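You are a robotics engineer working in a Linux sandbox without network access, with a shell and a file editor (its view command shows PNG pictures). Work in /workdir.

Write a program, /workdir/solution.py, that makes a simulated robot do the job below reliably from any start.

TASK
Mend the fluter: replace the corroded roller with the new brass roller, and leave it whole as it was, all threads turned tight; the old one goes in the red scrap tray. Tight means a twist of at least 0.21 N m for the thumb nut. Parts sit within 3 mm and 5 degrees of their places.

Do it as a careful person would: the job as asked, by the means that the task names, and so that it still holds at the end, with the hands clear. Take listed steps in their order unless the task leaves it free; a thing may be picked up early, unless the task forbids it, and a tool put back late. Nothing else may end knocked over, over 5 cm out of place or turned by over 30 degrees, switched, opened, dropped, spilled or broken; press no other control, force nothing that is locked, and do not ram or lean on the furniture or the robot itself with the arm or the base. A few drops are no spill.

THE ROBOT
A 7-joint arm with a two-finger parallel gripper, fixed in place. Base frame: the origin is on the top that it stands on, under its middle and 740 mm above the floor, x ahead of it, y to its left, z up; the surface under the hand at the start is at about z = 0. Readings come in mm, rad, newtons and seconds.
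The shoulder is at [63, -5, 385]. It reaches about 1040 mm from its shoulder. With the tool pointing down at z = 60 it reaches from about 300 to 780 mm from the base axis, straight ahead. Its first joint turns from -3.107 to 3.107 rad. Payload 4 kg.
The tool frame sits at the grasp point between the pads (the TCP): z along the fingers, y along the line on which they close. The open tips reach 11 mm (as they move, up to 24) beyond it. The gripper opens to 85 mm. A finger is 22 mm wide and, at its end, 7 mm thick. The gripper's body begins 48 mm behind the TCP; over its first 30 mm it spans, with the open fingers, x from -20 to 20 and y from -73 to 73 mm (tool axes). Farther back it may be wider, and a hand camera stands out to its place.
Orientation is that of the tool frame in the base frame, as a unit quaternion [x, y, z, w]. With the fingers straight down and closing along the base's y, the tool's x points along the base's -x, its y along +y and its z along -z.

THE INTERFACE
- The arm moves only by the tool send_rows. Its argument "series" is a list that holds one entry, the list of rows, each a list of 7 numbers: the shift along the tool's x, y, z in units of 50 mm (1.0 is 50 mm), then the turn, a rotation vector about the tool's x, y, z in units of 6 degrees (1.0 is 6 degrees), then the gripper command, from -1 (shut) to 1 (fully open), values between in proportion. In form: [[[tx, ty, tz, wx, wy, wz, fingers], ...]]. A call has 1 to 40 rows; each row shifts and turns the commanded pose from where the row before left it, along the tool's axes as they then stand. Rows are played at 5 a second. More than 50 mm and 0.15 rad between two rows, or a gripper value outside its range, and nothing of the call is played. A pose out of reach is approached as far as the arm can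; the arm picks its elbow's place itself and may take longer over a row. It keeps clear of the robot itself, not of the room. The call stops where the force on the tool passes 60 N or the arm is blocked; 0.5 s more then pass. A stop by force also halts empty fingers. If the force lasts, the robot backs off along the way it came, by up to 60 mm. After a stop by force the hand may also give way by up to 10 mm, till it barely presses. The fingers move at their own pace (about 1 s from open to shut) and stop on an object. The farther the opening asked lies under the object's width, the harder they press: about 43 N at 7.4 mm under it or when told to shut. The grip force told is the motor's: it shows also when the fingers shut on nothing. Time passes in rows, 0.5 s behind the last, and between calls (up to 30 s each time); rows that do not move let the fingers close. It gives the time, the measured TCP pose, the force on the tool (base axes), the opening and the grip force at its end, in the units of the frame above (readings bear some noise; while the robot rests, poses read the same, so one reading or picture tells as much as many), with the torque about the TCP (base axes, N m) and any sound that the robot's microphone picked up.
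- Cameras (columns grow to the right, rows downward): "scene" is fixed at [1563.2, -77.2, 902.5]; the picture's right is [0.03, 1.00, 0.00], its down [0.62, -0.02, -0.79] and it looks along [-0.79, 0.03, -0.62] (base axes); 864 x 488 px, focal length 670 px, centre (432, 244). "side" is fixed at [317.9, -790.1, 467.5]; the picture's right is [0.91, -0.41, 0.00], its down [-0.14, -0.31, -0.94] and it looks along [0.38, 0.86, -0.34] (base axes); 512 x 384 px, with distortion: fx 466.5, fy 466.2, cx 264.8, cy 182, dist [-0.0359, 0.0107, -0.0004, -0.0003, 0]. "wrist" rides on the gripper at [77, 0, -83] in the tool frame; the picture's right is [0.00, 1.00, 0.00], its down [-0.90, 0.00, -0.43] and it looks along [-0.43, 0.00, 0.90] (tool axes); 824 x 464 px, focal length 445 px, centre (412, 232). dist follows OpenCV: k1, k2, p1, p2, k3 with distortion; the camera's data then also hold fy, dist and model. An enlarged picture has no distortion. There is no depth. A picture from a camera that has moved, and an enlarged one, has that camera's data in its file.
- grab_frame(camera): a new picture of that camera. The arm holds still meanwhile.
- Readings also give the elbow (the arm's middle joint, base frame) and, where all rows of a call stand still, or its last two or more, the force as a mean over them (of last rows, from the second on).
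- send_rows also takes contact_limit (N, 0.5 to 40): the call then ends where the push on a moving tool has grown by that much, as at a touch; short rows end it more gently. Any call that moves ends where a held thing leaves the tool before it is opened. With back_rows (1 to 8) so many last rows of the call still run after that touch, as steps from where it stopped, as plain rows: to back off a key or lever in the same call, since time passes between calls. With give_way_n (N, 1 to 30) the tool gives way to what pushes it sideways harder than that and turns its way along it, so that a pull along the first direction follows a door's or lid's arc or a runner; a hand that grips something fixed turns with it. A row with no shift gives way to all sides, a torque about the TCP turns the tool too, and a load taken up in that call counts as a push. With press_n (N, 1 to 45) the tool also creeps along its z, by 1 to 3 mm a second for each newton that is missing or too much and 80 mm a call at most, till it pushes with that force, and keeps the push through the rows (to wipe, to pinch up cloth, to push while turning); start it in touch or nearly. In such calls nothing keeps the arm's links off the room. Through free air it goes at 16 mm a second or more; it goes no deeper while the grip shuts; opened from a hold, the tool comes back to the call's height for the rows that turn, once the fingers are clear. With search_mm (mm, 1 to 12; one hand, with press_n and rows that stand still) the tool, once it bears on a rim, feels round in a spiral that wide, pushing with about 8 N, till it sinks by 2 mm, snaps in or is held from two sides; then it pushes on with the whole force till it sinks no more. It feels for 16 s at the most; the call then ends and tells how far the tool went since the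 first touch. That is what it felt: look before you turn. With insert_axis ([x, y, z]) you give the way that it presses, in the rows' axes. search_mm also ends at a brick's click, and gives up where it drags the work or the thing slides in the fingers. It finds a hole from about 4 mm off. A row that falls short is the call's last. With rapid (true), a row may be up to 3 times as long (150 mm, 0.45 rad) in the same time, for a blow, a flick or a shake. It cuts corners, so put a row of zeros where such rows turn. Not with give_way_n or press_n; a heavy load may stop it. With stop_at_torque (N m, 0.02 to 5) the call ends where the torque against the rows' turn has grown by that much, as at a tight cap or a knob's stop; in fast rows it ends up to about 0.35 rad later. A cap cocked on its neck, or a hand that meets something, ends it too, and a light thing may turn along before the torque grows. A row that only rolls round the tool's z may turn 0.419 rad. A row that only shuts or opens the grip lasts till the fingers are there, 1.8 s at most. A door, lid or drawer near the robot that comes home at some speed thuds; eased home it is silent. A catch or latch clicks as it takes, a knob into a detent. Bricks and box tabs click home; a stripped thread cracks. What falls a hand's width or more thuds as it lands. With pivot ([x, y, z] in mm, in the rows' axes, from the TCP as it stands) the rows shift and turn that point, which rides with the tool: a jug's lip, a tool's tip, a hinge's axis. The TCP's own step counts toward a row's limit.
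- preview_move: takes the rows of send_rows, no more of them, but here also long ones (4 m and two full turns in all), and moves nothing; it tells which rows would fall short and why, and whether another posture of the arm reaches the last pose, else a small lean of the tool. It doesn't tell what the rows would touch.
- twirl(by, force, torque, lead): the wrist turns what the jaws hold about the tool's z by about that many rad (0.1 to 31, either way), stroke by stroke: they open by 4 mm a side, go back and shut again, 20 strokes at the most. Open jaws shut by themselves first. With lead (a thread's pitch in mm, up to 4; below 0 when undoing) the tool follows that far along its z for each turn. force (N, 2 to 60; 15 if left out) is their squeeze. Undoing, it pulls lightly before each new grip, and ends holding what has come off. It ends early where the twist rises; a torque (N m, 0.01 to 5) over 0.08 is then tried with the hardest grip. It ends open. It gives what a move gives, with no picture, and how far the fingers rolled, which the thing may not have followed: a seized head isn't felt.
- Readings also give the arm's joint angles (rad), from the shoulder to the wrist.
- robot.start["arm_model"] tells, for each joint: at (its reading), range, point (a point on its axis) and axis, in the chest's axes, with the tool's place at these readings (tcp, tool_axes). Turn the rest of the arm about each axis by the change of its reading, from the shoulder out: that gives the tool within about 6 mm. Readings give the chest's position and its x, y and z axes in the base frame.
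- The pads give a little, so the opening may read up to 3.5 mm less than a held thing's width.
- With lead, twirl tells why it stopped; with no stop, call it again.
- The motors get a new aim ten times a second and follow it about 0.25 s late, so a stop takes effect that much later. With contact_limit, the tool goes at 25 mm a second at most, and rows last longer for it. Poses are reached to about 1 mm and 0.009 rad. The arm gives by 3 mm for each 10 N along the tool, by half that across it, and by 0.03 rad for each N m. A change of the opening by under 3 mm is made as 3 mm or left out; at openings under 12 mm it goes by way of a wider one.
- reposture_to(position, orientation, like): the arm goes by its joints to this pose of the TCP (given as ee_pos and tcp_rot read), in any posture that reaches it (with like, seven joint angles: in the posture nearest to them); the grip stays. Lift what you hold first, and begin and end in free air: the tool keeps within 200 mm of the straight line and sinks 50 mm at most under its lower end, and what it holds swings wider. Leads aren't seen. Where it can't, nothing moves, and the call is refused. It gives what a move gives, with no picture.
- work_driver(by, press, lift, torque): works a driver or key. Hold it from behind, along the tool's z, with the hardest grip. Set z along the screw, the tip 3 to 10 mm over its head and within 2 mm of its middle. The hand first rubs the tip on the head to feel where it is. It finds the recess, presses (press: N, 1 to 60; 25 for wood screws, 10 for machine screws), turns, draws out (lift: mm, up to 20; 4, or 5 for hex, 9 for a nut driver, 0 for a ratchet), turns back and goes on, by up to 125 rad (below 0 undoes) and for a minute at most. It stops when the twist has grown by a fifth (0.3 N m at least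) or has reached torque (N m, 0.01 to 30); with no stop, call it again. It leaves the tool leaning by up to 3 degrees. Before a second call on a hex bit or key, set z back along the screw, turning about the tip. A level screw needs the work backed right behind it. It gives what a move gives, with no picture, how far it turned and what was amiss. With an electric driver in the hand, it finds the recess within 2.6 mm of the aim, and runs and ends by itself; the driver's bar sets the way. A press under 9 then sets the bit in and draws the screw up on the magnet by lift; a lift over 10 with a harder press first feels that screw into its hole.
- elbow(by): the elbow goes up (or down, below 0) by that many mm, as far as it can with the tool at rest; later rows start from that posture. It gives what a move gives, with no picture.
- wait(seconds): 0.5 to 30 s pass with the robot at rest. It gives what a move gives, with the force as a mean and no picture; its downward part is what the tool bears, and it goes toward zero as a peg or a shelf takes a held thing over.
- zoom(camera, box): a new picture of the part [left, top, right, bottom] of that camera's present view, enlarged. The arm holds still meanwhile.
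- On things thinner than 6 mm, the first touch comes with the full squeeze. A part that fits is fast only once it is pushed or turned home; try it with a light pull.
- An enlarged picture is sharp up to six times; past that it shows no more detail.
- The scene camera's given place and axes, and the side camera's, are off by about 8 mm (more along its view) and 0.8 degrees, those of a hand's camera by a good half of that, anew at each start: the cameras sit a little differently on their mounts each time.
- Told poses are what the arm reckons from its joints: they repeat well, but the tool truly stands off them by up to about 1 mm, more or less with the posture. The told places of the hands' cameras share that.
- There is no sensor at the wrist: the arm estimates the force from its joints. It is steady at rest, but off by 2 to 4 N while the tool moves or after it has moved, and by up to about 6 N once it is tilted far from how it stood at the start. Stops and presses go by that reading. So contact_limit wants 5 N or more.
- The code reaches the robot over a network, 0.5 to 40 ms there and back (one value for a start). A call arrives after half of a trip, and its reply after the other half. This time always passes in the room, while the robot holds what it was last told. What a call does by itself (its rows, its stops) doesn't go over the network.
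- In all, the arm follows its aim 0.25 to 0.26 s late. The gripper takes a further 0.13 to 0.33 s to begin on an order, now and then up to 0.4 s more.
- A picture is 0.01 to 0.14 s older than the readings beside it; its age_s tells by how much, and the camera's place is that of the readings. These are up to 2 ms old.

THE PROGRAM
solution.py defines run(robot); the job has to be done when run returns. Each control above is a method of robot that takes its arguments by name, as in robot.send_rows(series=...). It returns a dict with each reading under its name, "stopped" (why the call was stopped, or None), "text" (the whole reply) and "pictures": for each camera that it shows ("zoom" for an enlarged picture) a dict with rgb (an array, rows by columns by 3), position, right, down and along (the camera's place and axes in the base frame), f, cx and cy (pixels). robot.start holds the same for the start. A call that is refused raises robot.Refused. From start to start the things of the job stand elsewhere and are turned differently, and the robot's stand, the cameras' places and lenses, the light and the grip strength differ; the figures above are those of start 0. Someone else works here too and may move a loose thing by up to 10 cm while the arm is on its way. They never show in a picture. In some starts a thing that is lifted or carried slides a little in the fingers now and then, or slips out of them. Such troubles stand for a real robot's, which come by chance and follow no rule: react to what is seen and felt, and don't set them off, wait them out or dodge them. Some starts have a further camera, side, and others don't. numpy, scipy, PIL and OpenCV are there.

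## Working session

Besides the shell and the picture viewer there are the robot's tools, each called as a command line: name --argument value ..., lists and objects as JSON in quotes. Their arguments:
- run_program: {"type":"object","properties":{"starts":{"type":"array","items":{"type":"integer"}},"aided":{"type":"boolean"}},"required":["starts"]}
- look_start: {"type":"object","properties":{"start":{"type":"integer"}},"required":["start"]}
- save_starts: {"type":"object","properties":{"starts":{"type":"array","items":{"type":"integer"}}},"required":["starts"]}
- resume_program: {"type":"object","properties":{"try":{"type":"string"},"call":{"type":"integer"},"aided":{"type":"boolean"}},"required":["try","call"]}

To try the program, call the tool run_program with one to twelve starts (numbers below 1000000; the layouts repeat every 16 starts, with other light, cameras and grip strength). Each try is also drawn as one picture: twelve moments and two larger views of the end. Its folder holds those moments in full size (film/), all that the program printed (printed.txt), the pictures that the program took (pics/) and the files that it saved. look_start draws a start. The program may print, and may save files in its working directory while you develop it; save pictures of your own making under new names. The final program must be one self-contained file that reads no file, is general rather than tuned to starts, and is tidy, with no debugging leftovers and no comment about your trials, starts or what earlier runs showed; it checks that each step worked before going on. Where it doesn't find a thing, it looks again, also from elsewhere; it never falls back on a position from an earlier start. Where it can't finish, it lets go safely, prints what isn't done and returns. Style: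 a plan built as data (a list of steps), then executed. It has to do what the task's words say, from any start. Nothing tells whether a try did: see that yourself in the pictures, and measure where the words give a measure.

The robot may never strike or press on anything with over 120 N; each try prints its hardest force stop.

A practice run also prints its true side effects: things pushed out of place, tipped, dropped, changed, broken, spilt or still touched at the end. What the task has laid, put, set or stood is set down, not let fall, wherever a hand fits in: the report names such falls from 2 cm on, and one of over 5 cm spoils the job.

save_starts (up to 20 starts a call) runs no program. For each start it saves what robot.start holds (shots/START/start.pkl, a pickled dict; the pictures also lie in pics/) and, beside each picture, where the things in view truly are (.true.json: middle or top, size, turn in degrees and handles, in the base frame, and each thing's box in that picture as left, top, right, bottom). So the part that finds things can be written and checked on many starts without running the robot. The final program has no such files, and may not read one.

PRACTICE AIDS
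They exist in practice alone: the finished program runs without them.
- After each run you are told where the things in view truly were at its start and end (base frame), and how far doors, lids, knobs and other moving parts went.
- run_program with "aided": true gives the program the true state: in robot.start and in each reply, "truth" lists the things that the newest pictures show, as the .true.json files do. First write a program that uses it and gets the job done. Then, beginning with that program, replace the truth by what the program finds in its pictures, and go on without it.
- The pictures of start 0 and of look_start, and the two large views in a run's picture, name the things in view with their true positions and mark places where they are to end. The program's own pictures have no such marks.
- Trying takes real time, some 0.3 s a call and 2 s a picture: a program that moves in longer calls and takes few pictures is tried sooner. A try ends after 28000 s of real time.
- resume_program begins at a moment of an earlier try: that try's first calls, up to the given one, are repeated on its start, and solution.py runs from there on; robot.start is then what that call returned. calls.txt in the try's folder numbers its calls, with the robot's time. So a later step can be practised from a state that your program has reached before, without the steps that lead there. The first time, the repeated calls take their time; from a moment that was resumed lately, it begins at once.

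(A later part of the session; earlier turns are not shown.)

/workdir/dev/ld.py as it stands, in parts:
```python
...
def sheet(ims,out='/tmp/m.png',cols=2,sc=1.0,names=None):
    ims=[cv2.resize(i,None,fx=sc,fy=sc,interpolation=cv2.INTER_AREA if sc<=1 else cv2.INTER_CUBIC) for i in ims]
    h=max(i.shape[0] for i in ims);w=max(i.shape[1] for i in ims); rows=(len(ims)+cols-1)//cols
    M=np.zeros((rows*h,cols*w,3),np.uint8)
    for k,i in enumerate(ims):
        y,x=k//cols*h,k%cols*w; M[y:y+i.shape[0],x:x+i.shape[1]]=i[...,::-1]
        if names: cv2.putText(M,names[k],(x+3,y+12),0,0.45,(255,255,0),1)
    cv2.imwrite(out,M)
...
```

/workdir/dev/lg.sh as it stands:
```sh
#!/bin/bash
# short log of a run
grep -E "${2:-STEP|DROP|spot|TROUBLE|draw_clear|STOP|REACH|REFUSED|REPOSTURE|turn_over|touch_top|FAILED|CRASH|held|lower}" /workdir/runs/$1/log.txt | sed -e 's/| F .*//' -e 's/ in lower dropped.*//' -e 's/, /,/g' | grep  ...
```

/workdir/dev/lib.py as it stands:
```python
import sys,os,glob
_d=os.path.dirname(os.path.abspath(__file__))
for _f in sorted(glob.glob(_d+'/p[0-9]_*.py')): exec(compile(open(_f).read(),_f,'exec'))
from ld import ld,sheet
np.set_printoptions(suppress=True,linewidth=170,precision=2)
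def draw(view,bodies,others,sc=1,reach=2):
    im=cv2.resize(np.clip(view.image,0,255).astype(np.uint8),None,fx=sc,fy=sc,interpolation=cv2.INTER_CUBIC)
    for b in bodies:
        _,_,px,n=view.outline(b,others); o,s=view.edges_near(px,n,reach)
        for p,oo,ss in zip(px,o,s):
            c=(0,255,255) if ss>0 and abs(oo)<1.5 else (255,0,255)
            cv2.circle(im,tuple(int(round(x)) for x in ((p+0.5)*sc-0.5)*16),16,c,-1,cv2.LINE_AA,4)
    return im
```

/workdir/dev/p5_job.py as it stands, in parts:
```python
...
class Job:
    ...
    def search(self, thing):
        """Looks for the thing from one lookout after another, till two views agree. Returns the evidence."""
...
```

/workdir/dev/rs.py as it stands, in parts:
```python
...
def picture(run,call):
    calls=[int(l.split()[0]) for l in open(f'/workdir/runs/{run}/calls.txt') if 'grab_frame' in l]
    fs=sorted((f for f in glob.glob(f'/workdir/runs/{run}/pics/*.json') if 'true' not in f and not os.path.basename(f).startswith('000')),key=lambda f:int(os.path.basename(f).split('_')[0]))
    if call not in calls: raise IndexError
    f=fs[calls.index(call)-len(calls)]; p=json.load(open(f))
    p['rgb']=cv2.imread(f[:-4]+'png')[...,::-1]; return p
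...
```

```bash
cd /workdir/dev; for s in 32 33 34 35 36 37 38 39 40 41 42 43; do echo == $s; ./lg.sh 023_start$s 'DROP|spot|TROUBLE|draw_clear|STOP|REACH|REFUSED|REPOSTURE|turn_over|FAILED|CRASH|touch_top|False \|' | cut -c1-130 | head -30; done
```

```text
== 32
 10 13.4 spot tray 2 0.72 [226.8,-103.4,9.0,0.1,-0.0] up 1.00 
 300 629.9 touch_top 113.1 [1.8,-1.0,1.7]
 330 669.5 spot far nut 2 0.92 [-48.4,6.3,116.9,38.6,4.3] up 0.58 
 344 701.0 turn_over [-97.5,100.6,40.4,-150.0,-27.6] [-94.1,102.5,24.2,-127.3,-89.8] up 0.00 [-0.37,0.94,0.45,2.0,-1.13,0.9,-0.13]
 351 710.0 spot far nut 2 0.91 [-91.4,99.1,24.5,28.1,-88.3] up -0.03 
 365 752.0 turn_over [79.1,105.0,34.3,-0.0,45.9] [89.9,104.5,22.7,-0.2,-0.0] up 1.00 [-0.96,1.27,-0.69,2.14,0.56,-0.28,0.98]
 372 762.5 spot far nut 2 0.94 [92.3,103.7,23.7,-45.1,0.0] up 1.00 
 430 919.8 touch_top 112.9 [1.5,-0.3,-0.4]
== 33
 14 19.9 spot tray 2 0.50 [226.6,-103.6,9.0,-0.0,0.0] up 1.00 
 54 124.0 STOP stopped in row 8: the held thing left the tool; the commanded pose is now the measured one [-2.4,0.6,1.3]
 54 126.0 !! TROUBLE in lower the part slipped out of the fingers [50.3,34.4,168.7,37.8,-0.2] 0.0
 64 137.2 spot knob-side nut 2 0.96 [52.0,19.0,114.3,-89.9,-0.0] up 1.00 
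 214 418.3 STOP stopped in row 4: the held thing left the tool; the commanded pose is now the measured one [0.4,0.1,0.2]
 214 419.8 !! TROUBLE in lift the part slipped out of the fingers [224.7,-5.0,109.8,-0.0,-0.1] 0.0
 225 430.9 spot brass roller 2 0.96 [225.7,-4.7,33.5,-0.0,-0.0] up 1.00 
 277 523.0 STOP stopped in row 4: the held thing left the tool; the commanded pose is now the measured one [0.1,0.8,0.4]
 277 524.8 !! TROUBLE in lift the part slipped out of the fingers [-234.9,-5.8,106.1,-0.0,-0.0] 0.0
 288 536.3 spot yoke 2 0.97 [-233.8,-6.3,34.5,0.0,0.0] up 1.00 
 365 741.0 touch_top 112.8 [1.7,-0.8,0.4]
 426 896.5 touch_top 112.8 [1.4,0.1,-0.7]
== 34
 11 15.7 spot tray 2 0.94 [224.6,-103.6,9.0,0.0,-0.0] up 1.00 
 270 504.2 spot knob-side nut 2 0.96 [27.3,21.8,100.2,89.9,0.0] up -1.00 
 280 526.6 REFUSED reposture_to it found no way there; nothing moved
 285 541.1 turn_over [108.1,105.0,36.5,-0.0,-34.9] [85.3,104.9,22.5,171.4,-89.7] up 0.01 [1.32,1.47,0.81,0.67,2.67,-1.69,-2.44]
 287 543.4 REACH ['out of reach,approached as far as the arm can: row 4 (row 4: joint 5,6 at its end (1 is at the shoulder); short
 288 545.1 REPOSTURE [1.267,1.014,0.564,0.634,3.054,-2.046,-2.421] -> [0.953,0.478,-0.012,1.312,0.005,1.351,0.0] None
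 294 561.9 spot knob-side nut 2 0.91 [84.3,104.8,24.6,138.4,-89.9] up 0.00 
 305 587.6 REPOSTURE [-0.391,0.682,-1.415,1.951,0.312,0.454,0.576] -> [0.887,0.476,-0.028,1.316,0.009,1.347,-0.009] None
 310 606.3 turn_over [10.6,105.0,34.5,-0.0,-44.7] [-0.2,104.3,22.7,-180.0,-0.1] up 1.00 [1.06,1.34,-0.04,0.95,0.37,1.58,0.35]
 317 615.2 spot knob-side nut 2 0.99 [-0.5,103.7,24.3,-90.1,0.0] up 1.00 
 375 775.9 touch_top 113.6 [-0.1,-0.4,-2.2]
 436 929.2 touch_top 113.3 [0.3,1.8,-2.5]
== 35
 10 15.9 spot tray 2 0.86 [178.4,-114.5,9.0,-3.8,0.0] up 1.00 
 210 412.8 STOP stopped in row 4: the held thing left the tool; the commanded pose is now the measured one [0.8,1.3,-0.4]
 210 414.2 !! TROUBLE in lower the part slipped out of the fingers [-92.2,36.9,165.4,179.9,0.0] 0.0
 220 426.0 spot top roller 2 0.94 [-172.2,70.7,25.4,11.1,3.2] up 1.00 
 320 660.1 touch_top 113.4 [0.3,1.6,-0.5]
 381 831.1 touch_top 113.0 [1.0,2.6,-1.4]
== 36
 11 15.4 spot tray 2 0.98 [88.8,-111.7,9.0,-0.3,0.0] up 1.00 
 299 630.6 touch_top 112.9 [-0.5,1.3,0.3]
 327 670.3 STOP stopped in row 8: the torque grew by the amount asked; the commanded pose is now the measured one [-1.3,0.5,2.1]
 338 863.2 touch_top 113.0 [0.4,3.4,-0.3]
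== 37
 10 15.1 spot tray 2 0.78 [226.7,-106.1,9.0,0.2,0.0] up 1.00 
 164 341.4 STOP stopped in row 4: the held thing left the tool; the commanded pose is now the measured one [-1.4,-0.4,0.1]
 164 342.6 !! TROUBLE in inspect the part slipped out of the fingers [143.0,-4.2,183.2,-0.1,-0.2] 0.0
 174 353.1 spot corroded roller 2 0.91 [117.2,131.6,21.6,-48.4,0.0] up 1.00 
 209 411.7 STOP stopped in row 5: the held thing left the tool; the commanded pose is now the measured one [-1.2,1.9,0.1]
 209 413.8 !! TROUBLE in lift the part slipped out of the fingers [226.9,-6.3,69.8,0.1,0.1] 0.0
 220 426.0 spot brass roller 2 0.97 [225.1,-3.9,33.0,-0.0,0.0] up 1.00 
 340 700.4 touch_top 113.2 [-0.3,-1.1,0.1]
 354 721.4 STOP stopped in row 2: the held thing left the tool; the commanded pose is now the measured one [-1.5,-0.3,-0.3]
 354 722.5 !! TROUBLE in lower the part slipped out of the fingers [-55.6,16.3,165.0,-60.0,-0.0] 0.0
 364 732.3 spot far nut 2 0.68 [195.3,-115.0,54.2,-179.7,-0.0] up -0.04 
 367 740.3 spot far nut 3 0.76 [195.7,-115.0,54.2,-179.7,-0.0] up -0.04 
 371 749.3 REACH ['out of reach,approached as far as the arm can: row 5 (row 5: joint 4 at its end (1 is at the shoulder); short b
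 373 761.3 !! TROUBLE in reach_for the hand met something on its way down [95.3,-0.9,123.2,-89.8,-36.4] 43.5
 379 768.0 REPOSTURE [0.466,1.002,-0.522,0.592,-0.04,2.049,-0.869] -> [0.789,0.478,-0.017,1.314,0.01,1.351,-0.005] None
 389 780.2 spot far nut 2 0.78 [194.8,-116.1,53.4,179.9,0.0] up -0.12 
 393 787.6 REACH ['out of reach,approached as far as the arm can: row 3 (row 3: joint 4 at its end (1 is at the shoulder); short b
 394 789.7 REACH ['out of reach,approached as far as the arm can: row 1 (row 1: joint 4 at its end (1 is at the shoulder); short b
 394 791.0 !! TROUBLE in reach_for the arm does not get to where it should [149.6,-62.6,165.2,-56.6,-12.1] 43.1
 401 796.1 REACH ['out of reach,approached as far as the arm can: row 3 (row 3: joint 4 at its end (1 is at the shoulder); short b
 402 798.0 REACH ['out of reach,approached as far as the arm can: row 1 (row 1: joint 4 at its end (1 is at the shoulder); short b
 402 798.9 !! TROUBLE in reach_for the arm does not get to where it should [149.8,-64.5,164.2,-56.7,-11.8] 44.1
 409 804.0 REACH ['out of reach,approached as far as the arm can: row 3 (row 3: joint 4 at its end (1 is at the shoulder); short b
 410 806.0 REACH ['out of reach,approached as far as the arm can: row 1 (row 1: joint 4 at its end (1 is at the shoulder); short b
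 410 806.9 !! TROUBLE in reach_for the arm does not get to where it should [149.5,-64.4,165.4,-56.7,-11.8] 43.5
 417 812.2 REACH ['out of reach,approached as far as the arm can: row 3 (row 3: joint 4 at its end (1 is at the shoulder); short b
 418 814.1 REACH ['out of reach,approached as far as the arm can: row 1 (row 1: joint 4 at its end (1 is at the shoulder); short b
 418 815.1 !! TROUBLE in reach_for the arm does not get to where it should [149.3,-64.0,164.5,-57.1,-12.1] 43.1
 425 820.3 REACH ['out of reach,approached as far as the arm can: row 3 (row 3: joint 4 at its end (1 is at the shoulder); short b
 426 822.2 REACH ['out of reach,approached as far as the arm can: row 1 (row 1: joint 4 at its end (1 is at the shoulder); short b
== 38
 11 15.9 spot tray 2 0.91 [224.4,-103.8,9.0,-0.1,-0.0] up 1.00 
 301 634.9 touch_top 112.8 [-2.3,-1.7,-1.2]
 362 795.3 touch_top 112.7 [-2.8,1.1,-1.1]
== 39
 10 13.5 spot tray 2 0.81 [227.0,-103.5,9.0,0.1,0.0] up 1.00 
 166 347.4 STOP stopped in row 4: the held thing left the tool; the commanded pose is now the measured one [0.0,0.7,-1.3]
 166 348.5 !! TROUBLE in lift the part slipped out of the fingers [-0.6,0.1,118.9,0.1,0.1] 0.0
 177 360.1 spot corroded roller 2 0.60 [0.5,0.8,46.0,0.0,-0.0] up 1.00 
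 180 368.6 spot corroded roller 3 0.74 [-0.2,0.3,47.0,-0.0,0.0] up 1.00 
 213 428.8 !! TROUBLE in lift the brass roller slipped out of the fingers [224.8,-5.7,165.0,-0.0,0.1] 22.1
 223 438.5 spot brass roller 2 0.95 [225.6,-4.1,33.0,-0.0,0.0] up 1.00 
 343 700.3 touch_top 113.0 [0.1,0.4,-0.8]
 408 863.0 touch_top 113.0 [-0.7,-0.7,0.9]
== 40
 11 16.6 spot tray 2 0.79 [226.8,-106.3,9.0,0.0,0.0] up 1.00 
 191 381.7 STOP stopped in row 3: the held thing left the tool; the commanded pose is now the measured one [0.7,0.2,-1.3]
 191 382.9 !! TROUBLE in lower the part slipped out of the fingers [141.2,-3.8,165.5,-0.2,-0.0] 0.0
 201 394.9 spot brass roller 2 0.91 [196.7,-46.7,21.3,6.0,-0.0] up 1.00 
 212 428.8 draw_clear brass roller [195.5,-34.4,21.3,6.0,-0.0] [195.1,-29.4,78.2,-84.1,0.7]
 339 701.8 touch_top 113.4 [-0.2,-0.1,-2.3]
 400 859.8 touch_top 113.0 [0.1,0.0,-1.4]
== 41
 11 17.5 spot tray 2 0.70 [246.6,-101.1,9.0,-9.3,0.0] up 1.00 
 219 441.9 STOP stopped in row 5: the held thing left the tool; the commanded pose is now the measured one [1.4,-1.8,1.7]
 219 443.4 !! TROUBLE in lower the part slipped out of the fingers [-72.9,28.7,164.2,-179.9,0.1] 0.0
 229 453.6 spot top roller 2 0.91 [-153.5,91.6,21.9,60.9,-0.0] up 1.00 
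 329 685.3 touch_top 113.0 [1.7,-1.3,0.7]
 390 854.7 touch_top 115.9 [0.7,-2.0,0.9]
 462 1005.8 STOP stopped in row 2: the held thing left the tool; the commanded pose is now the measured one [0.7,-1.8,2.0]
 462 1007.0 !! TROUBLE in lower the part slipped out of the fingers [-54.5,16.1,164.8,-130.1,-0.1] 0.0
 472 1016.6 spot far nut 2 0.90 [-146.2,12.0,9.2,44.8,0.0] up -1.00 
 486 1060.7 turn_over [-108.1,105.0,36.5,180.0,-35.0] [-85.5,104.6,22.0,147.2,-89.9] up -0.00 [-0.47,1.3,-0.31,0.95,0.03,1.46,-0.4
 493 1069.9 spot far nut 2 0.81 [-85.3,106.2,24.0,170.6,-89.8] up -0.00 
 502 1091.3 STOP stopped in row 8: the held thing left the tool; the commanded pose is now the measured one [2.3,-3.0,1.8]
 502 1093.3 !! TROUBLE in lift the part slipped out of the fingers [-71.6,106.2,133.3,179.9,54.8] 0.0
 509 1100.8 REPOSTURE [1.552,0.714,1.684,2.271,-0.096,0.236,-0.803] -> [-0.117,0.475,0.005,1.316,-0.007,1.349,0.01] None
 515 1110.9 spot far nut 2 0.79 [-85.6,106.1,23.4,-90.3,0.0] up -0.00 
 526 1137.2 REPOSTURE [1.457,0.881,1.784,2.243,-0.833,0.344,-0.073] -> [-0.131,0.475,0.016,1.318,-0.007,1.346,0.007] None
 531 1157.8 turn_over [-100.4,99.0,35.5,-150.0,-35.2] [-89.2,105.1,23.9,30.3,-0.4] up 1.00 [-0.17,1.32,0.04,0.83,-0.07,1.6,-0.04]
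 538 1165.8 spot far nut 2 0.96 [-91.3,104.0,22.8,30.3,-0.0] up 1.00 
 595 1326.5 touch_top 112.8 [0.6,-1.2,-0.4]
== 42
 11 14.8 spot tray 2 0.97 [209.2,-95.5,9.0,-14.3,-0.0] up 1.00 
 258 499.4 spot yoke 2 0.90 [0.9,0.4,100.9,0.3,0.0] up 1.00 
 318 668.3 touch_top 113.8 [1.9,-1.0,0.6]
 379 833.8 touch_top 113.9 [1.4,-0.8,0.0]
== 43
 11 15.7 spot tray 2 0.83 [224.3,-104.9,9.0,1.4,-0.0] up 1.00 
 300 629.5 touch_top 112.7 [0.3,-2.6,0.6]
 361 793.9 touch_top 112.9 [0.4,-1.9,0.5]
```

```bash
cd /workdir/runs; awk '$1>=312 && $1<=333' 023_start32/log.txt | cut -c1-170; echo; awk '$1>=250 && $1<=272' 023_start34/log.txt | cut -c1-170; echo; awk '$1>=243 && $1<=275' 023_start42/log.txt | cut -c1-170; echo;  awk '$1>=345 && $1<=400' 023_start41/log.txt | cut -c1-220; echo; awk '$1>=312 && $1<=340' 023_start36/log.txt | cut -c1-260
```

```text
 316  652.0   held far nut 0.99 [-0.5, 0.5, 14.6, -3.1] 
 317  652.9     feel False [-54.5, 17.5, 162.2, -60.1, 3.0] goal z 162.7 [0.8, -1.0, 2.6]
 318  657.8     feel True [-55.2, 17.5, 137.0, -60.1, 3.0] goal z 131.7 [0.7, -0.5, 2.5]
 318  657.8   lower far nut far stud True | F [-0.1, -0.2, 0.1, -0.1] 
 323  662.2   inspect far nut 0.61 [-49.8, 8.1, 121.1, -0.1, -0.0]  | F [-0.1, -0.2, 0.1, -0.1] 
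 330  669.5   spot far nut 2 0.92 [-48.4, 6.3, 116.9, 38.6, 4.3] up 0.58 
 333  676.5   inspect far nut 0.96 [-48.3, 6.3, 116.8, 38.0, 4.6]  | F [0.1, -0.3, 0.1, -0.2] 
 333  676.5     grasp cost 0.6 clash -9.0 [4.0, -0.0, 16.8, 62.4] open 43.4 lean 8

 250  480.8     feel False [43.4, 105.6, 34.3, -39.9, 0.0] goal z 35.0 [-0.3, 0.2, 1.1]
 251  482.3     grip 29.5 33.7 [43.3, 105.5, 34.2, -39.9, 0.0]
 256  488.4   held knob-side nut 0.95 [-0.3, 0.3, 11.9, -0.0] 
 257  489.5     feel False [56.0, -17.1, 159.3, -49.9, -0.1] goal z 160.0 [1.9, -0.7, 1.5]
 258  494.0     feel True [54.9, -17.0, 134.6, -49.9, -0.1] goal z 129.0 [-0.1, -0.6, 1.2]
 258  494.0   lower knob-side nut knob-side stud True | F [0.0, -0.5, 0.1, 0.0] 
 263  498.2   inspect knob-side nut 0.27 [55.3, -17.5, 121.1, 0.0, -0.0]  | F [-0.1, -0.4, 0.1, 0.1] 
 270  504.2   spot knob-side nut 2 0.96 [27.3, 21.8, 100.2, 89.9, 0.0] up -1.00 

 243  481.0   held yoke 0.97 [16.3, -0.3, 10.9, 0.1] 
 244  482.1     feel False [15.0, 0.7, 139.2, -180.0, -0.1] goal z 139.0 [-0.6, -1.2, -2.0]
 245  487.1     feel True [15.1, 1.1, 111.7, -180.0, -0.5] goal z 106.0 [1.4, 0.1, 0.3]
 245  487.1   lower yoke top of the frame True | F [-0.9, 0.2, 0.0, 0.0] 
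 251  492.1   inspect yoke 0.66 [-0.9, 0.6, 99.1, 0.1, 0.0]  | F [-0.9, 0.1, 0.0, -0.0] 
 258  499.4   spot yoke 2 0.90 [0.9, 0.4, 100.9, 0.3, 0.0] up 1.00 
 261  517.0   inspect yoke 0.75 [-0.0, 0.6, 100.9, 0.0, 0.0]  | F [-0.7, 0.0, 0.0, -0.0] 
 261  517.0 STEP 11 move knob-side nut knob-side stud [-0.1, 0.8, -0.1, 1.5, 0.1, 0.9, -0.9]
 263  522.4     feel False [45.1, 105.3, 94.7, -140.1, -0.0] goal z 95.0 [-0.2, 0.4, 0.7]
 265  523.1   inspect knob-side nut 0.89 [45.7, 105.4, 23.0, 0.0, -0.0]  | F [-0.4, -0.1, 0.0, -0.0] 
 265  523.1     grasp cost 0.0 clash -2.7 [0.0, -0.0, 12.0, 0.0] open 43.4 lean 0
 266  525.1     feel False [45.1, 106.3, 69.8, -140.1, -0.0] goal z 70.0 [0.5, -0.8, 2.2]
 267  527.4     feel False [45.8, 105.6, 34.5, -140.1, -0.0] goal z 35.0 [-0.2, -0.7, 1.1]
 268  529.0     grip 29.6 38.7 [45.7, 105.6, 34.7, -140.1, -0.0]
 273  535.1   held knob-side nut 0.89 [-0.2, -0.1, 11.9, -0.0] 
 274  536.2     feel False [53.9, -16.4, 158.7, -130.1, -0.2] goal z 160.0 [0.3, -1.6, 0.5]
 275  540.6     feel True [55.1, -16.8, 131.9, -130.1, -0.2] goal z 129.0 [0.2, -0.5, 1.6]
 275  540.6   lower knob-side nut knob-side stud True | F [-0.5, -0.1, 0.0, -0.1] 

 345  709.2   held far nut 0.92 [-0.2, -0.1, 12.0, 0.0] 
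 346  710.3     feel False [-54.6, 16.9, 159.7, -130.1, 0.0] goal z 160.0 [0.7, -0.9, 1.2]
 347  714.7     feel True [-55.1, 16.8, 132.9, -130.1, 0.0] goal z 129.0 [1.5, -2.4, 2.7]
 347  714.7   lower far nut far stud True | F [0.7, -0.3, -0.0, -0.1] 
 352  719.3   inspect far nut 0.91 [-54.9, 16.5, 121.0, -0.1, 0.0]  | F [0.6, -0.4, -0.0, -0.1] 
 352  719.3 STEP 14 tighten far nut far stud [0.2, 0.7, 0.3, 1.6, -0.3, 0.9, 0.3]
 352  719.3     grasp cost 0.0 clash -10.5 [0.0, -0.0, 12.0, 0.0] open 43.4 lean 0
 354  722.9     feel False [-55.2, 16.4, 132.7, -130.1, 0.0] goal z 133.0 [0.2, -1.1, 3.5]
 385  818.2    twirl fingers rolled: 2.269 | strokes: 3 | stopped: the twist at the wrist rose to the torque asked for [557.7, 14.3, 125.4]
 389  853.6     feel True [-54.0, 16.5, 139.7, 139.9, -0.0] goal z 132.8 [0.3, -3.0, 2.6]
 390  854.7   touch_top 115.9 [0.7, -2.0, 0.9]
 394  859.9   inspect far nut 0.94 [-55.6, 15.5, 115.9, -0.0, 0.0]  | F [0.6, -0.5, -0.0, -0.0] 
 397  861.6   inspect far nut 0.93 [-55.6, 15.3, 115.8, -0.0, 0.0]  | F [0.6, -0.6, -0.0, -0.0] 
 397  861.6     grasp cost 0.0 clash -5.4 [0.0, -0.0, 12.0, 0.0] open 43.4 lean 0
 398  863.4     feel False [-55.4, 15.4, 163.0, -130.2, -0.1] goal z 162.8 [1.4, -0.5, 2.2]
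 399  865.7     feel False [-55.4, 15.3, 127.9, -130.2, -0.1] goal z 127.8 [1.1, -1.6, 2.7]

 315  652.5   held far nut 0.97 [-0.5, 0.3, 11.9, -0.0] 
 316  653.6     feel False [-54.7, 16.9, 160.1, -59.8, 0.0] goal z 159.9 [-0.2, 1.2, 0.5]
 317  658.5     feel True [-55.2, 16.9, 132.5, -59.8, -0.1] goal z 128.9 [-1.1, 0.3, 0.5]
 317  658.5   lower far nut far stud True | F [-0.4, -0.2, 0.0, -0.1] 
 322  663.1   inspect far nut 0.97 [-55.2, 16.8, 121.1, -0.1, -0.0]  | F [-0.4, -0.2, 0.0, -0.1] 
 322  663.1 STEP 14 tighten far nut far stud [0.8, 0.7, 0.4, 1.7, -0.3, 0.8, 0.2]
 322  663.1     grasp cost 0.0 clash -10.5 [0.0, -0.0, 12.0, 0.0] open 43.4 lean 0
 324  666.6     feel False [-55.0, 17.1, 132.8, -59.8, 0.0] goal z 133.1 [-0.6, 1.5, 2.7]
 327  670.3    STOP stopped in row 8: the torque grew by the amount asked; the commanded pose is now the measured one [-1.3, 0.5, 2.1]
 329  675.2    twirl fingers rolled: 14.992 | strokes: 6 [453.8, 264.3, 129.7]
 331  740.7    twirl fingers rolled: 13.439 | strokes: 5 [454.6, 264.5, 127.9]
 333  803.5    twirl fingers rolled: 6.51 | strokes: 5 | stopped: the twist at the wrist rose to the torque asked for [453.1, 264.8, 127.2]
 337  862.0     feel True [-55.6, 17.7, 136.8, -110.8, -0.8] goal z 132.8 [0.0, 2.2, 1.5]
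 338  863.2   touch_top 113.0 [0.4, 3.4, -0.3]
```

```bash
cd /workdir/dev; cat > /tmp/v1.py <<'E'
import sys; sys.path.insert(0,'/workdir/dev')
from rs import *
ims=[];names=[]
def grabs(run,a,b): return [c for c in (int(l.split()[0]) for l in open(f'/workdir/runs/{run}/calls.txt') if 'grab_frame' in l) if a<=c<=b]
for run,a,b in (('023_start32',316,326),('023_start34',254,266),('023_start42',244,254)):
    for c in grabs(run,a,b)[-2:]:
        ims.append(picture(run,c)['rgb']); names.append(f'{run} {c}')
sheet(ims,cols=2,sc=0.9,names=names)
E
python3 /tmp/v1.py
```

```text
(no output)
```

View /tmp/m.png

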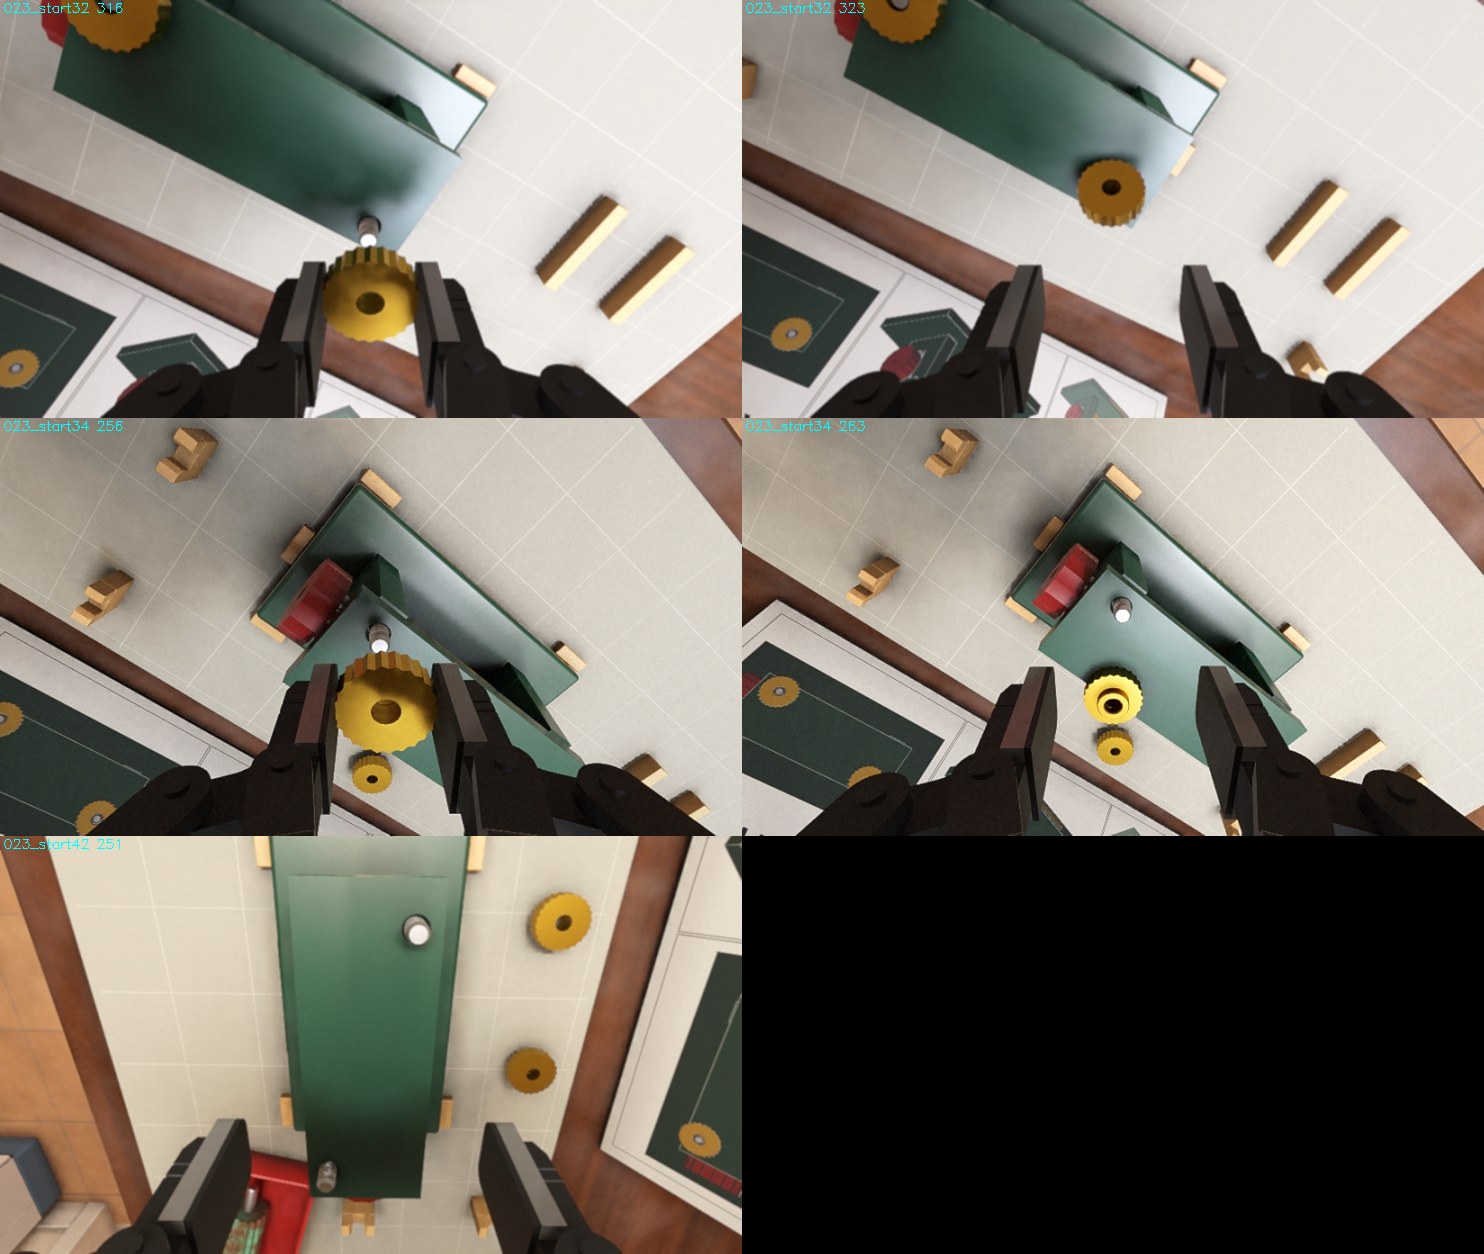

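```bash
cd /workdir/runs; cat > /tmp/st.py <<'E'
import re,glob,sys
rows=[]
for f in sorted(glob.glob('/workdir/runs/0[12]*/log.txt')):
    if not re.search(sys.argv[1],f): continue
    L=open(f).read().split('\n')
    for i,l in enumerate(L):
        if re.search(r'lower .* nut .* stud',l):
            fe=[x for x in L[max(0,i-9):i] if 'feel' in x]; h=[x for x in L[max(0,i-12):i] if ' held ' in x]
            m=re.search(r'feel (\w+) \[([-\d.]+), ([-\d.]+), ([-\d.]+).*goal z ([\d.]+) \[(.*)\]',fe[-1])
            k=max(j for j in range(i) if ' held ' in L[j]); n=sum('feel' in x for x in L[k:i])
            nxt=next((x for x in L[i+1:i+6] if 'inspect' in x),'')
            e=re.search(r'nut (\d\.\d\d) \[([^\]]*)\]',nxt)
            rows.append((float(m[4])-float(m[5])-4,f.split('/')[3],l.split()[0],m[1],n-1,m[6],re.search(r'\[.*?\]',h[-1])[0],e[1] if e else '',(re.search(r'ERR \[.*?\]',h[-1]) or [''])[0]))
for r in sorted(rows): print('%.1f'%r[0],*r[1:])
E
python3 /tmp/st.py '0(14|2)' | awk 'NR%3==0 || $1>0.5'
```

```text
-1.5 020_start15 359 True 1 -2.9, -0.3, 1.5 [-1.0, 0.1, 11.8, -0.0] 0.96 ERR [-0.7, 1.2, -0.2]
-1.4 023_start43 318 True 1 -0.9, 0.9, 1.2 [-0.6, -0.2, 11.9, -0.0] 0.95 
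-1.2 023_start33 383 True 1 0.4, 1.0, 1.0 [-0.5, 0.0, 11.9, -0.0] 0.94 
-1.1 023_start42 275 True 1 0.2, -0.5, 1.6 [-0.2, -0.1, 11.9, -0.0] 0.93 
-1.0 023_start40 296 True 1 0.5, 0.5, -1.7 [-0.5, 0.2, 11.9, -0.0] 0.99 
-0.9 021_start9 343 True 1 0.3, 2.5, 1.4 [-0.3, -0.2, 11.9, -0.0] 0.95 ERR [-0.5, -0.0, -0.1]
-0.9 023_start37 297 True 1 -0.3, -1.7, 2.4 [-0.5, -0.1, 11.9, -0.0] 0.97 
-0.7 021_start17 416 True 1 -0.8, -0.9, 1.5 [-0.5, -0.2, 11.9, -0.0] 0.99 ERR [0.0, 1.3, 0.0]
-0.6 020_start20 393 True 1 1.6, -1.6, 1.6 [-0.8, 0.1, 11.8, -0.0] 0.95 ERR [-0.4, -1.3, -0.0]
-0.6 021_start26 357 True 1 -0.4, 0.8, 0.0 [-0.5, -0.1, 11.9, -0.0] 0.92 ERR [0.3, -1.4, -0.3]
-0.5 023_start42 336 True 1 0.7, -2.1, 0.6 [-0.4, -0.1, 11.9, -0.0] 0.89 
-0.4 023_start36 317 True 1 -1.1, 0.3, 0.5 [-0.5, 0.3, 11.9, -0.0] 0.97 
-0.1 023_start32 386 True 1 1.3, 0.0, 3.9 [-1.6, 0.5, 16.7, 0.6] 0.89 
0.0 021_start26 439 True 1 -1.1, -2.7, 0.0 [-0.6, -0.1, 11.9, 0.0] 0.91 ERR [-1.0, -0.4, 0.8]
0.2 022_start3 338 True 1 2.2, -3.2, 0.4 [-0.2, -0.2, 12.0, -0.0] 0.96 ERR [-1.2, 0.2, 0.1]
0.5 023_start34 331 True 1 -1.3, 1.8, 0.9 [-0.5, 0.3, 11.9, 0.0] 0.98 
0.6 022_start23 664 True 1 0.5, 1.6, 2.8 [0.7, -0.1, 12.1, 0.0] 0.96 ERR [1.0, -0.3, 1.0]
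0.7 020_start0 474 True 1 1.7, 0.2, 0.7 [0.5, 0.1, 12.1, -0.0] 0.96 ERR [0.8, -0.2, 1.1]
0.7 020_start0 392 True 1 1.1, 0.6, 1.2 [0.4, 0.1, 12.1, 0.0] 0.99 ERR [0.4, -0.2, 1.1]
0.9 020_start15 298 True 1 -2.6, 0.0, -1.0 [0.3, 0.1, 12.1, 0.0] 0.99 ERR [0.3, -0.1, 1.7]
1.0 020_start1 309 True 1 -0.1, -0.8, 1.7 [0.5, -0.2, 12.1, 0.0] 0.93 ERR [1.1, -0.3, 0.8]
1.0 022_start3 490 True 2 0.7, -2.0, -0.4 [-0.3, -0.1, 12.0, -0.0] 0.89 ERR [-2.0, -0.0, 1.0]
1.2 022_start12 532 True 1 0.6, -0.8, 3.1 [0.6, -0.1, 12.1, -0.0] 0.96 ERR [1.0, -0.0, 1.5]
1.3 023_start32 318 True 1 0.7, -0.5, 2.5 [-0.5, 0.5, 14.6, -3.1] 0.61 
1.4 022_start5 459 True 1 -0.1, 1.5, 3.0 [0.2, -0.0, 12.1, 0.0] 0.90 ERR [-0.2, -0.6, 1.6]
1.6 022_start0 376 True 1 0.9, -0.7, 0.0 [-1.0, 0.2, 11.8, -0.0] 0.99 ERR [-0.3, 1.0, -0.6]
1.6 023_start34 258 True 1 -0.1, -0.6, 1.2 [-0.3, 0.3, 11.9, -0.0] 0.27 
1.6 023_start38 319 True 1 -2.6, -1.3, -0.6 [-1.1, 0.1, 11.8, -0.0] 0.95 
2.0 022_start14 470 True 1 0.0, -0.3, -0.7 [-0.3, -0.0, 11.9, -0.0] 0.96 ERR [-0.9, 1.1, -0.6]
2.2 023_start33 322 True 1 0.4, 0.9, 0.1 [-0.8, 0.1, 11.8, -0.0] 0.97 
3.4 021_start24 337 True 7 1.3, 1.6, 0.2 [0.8, -0.1, 12.1, 0.0] 0.98 ERR [2.9, 0.6, 3.9]
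```

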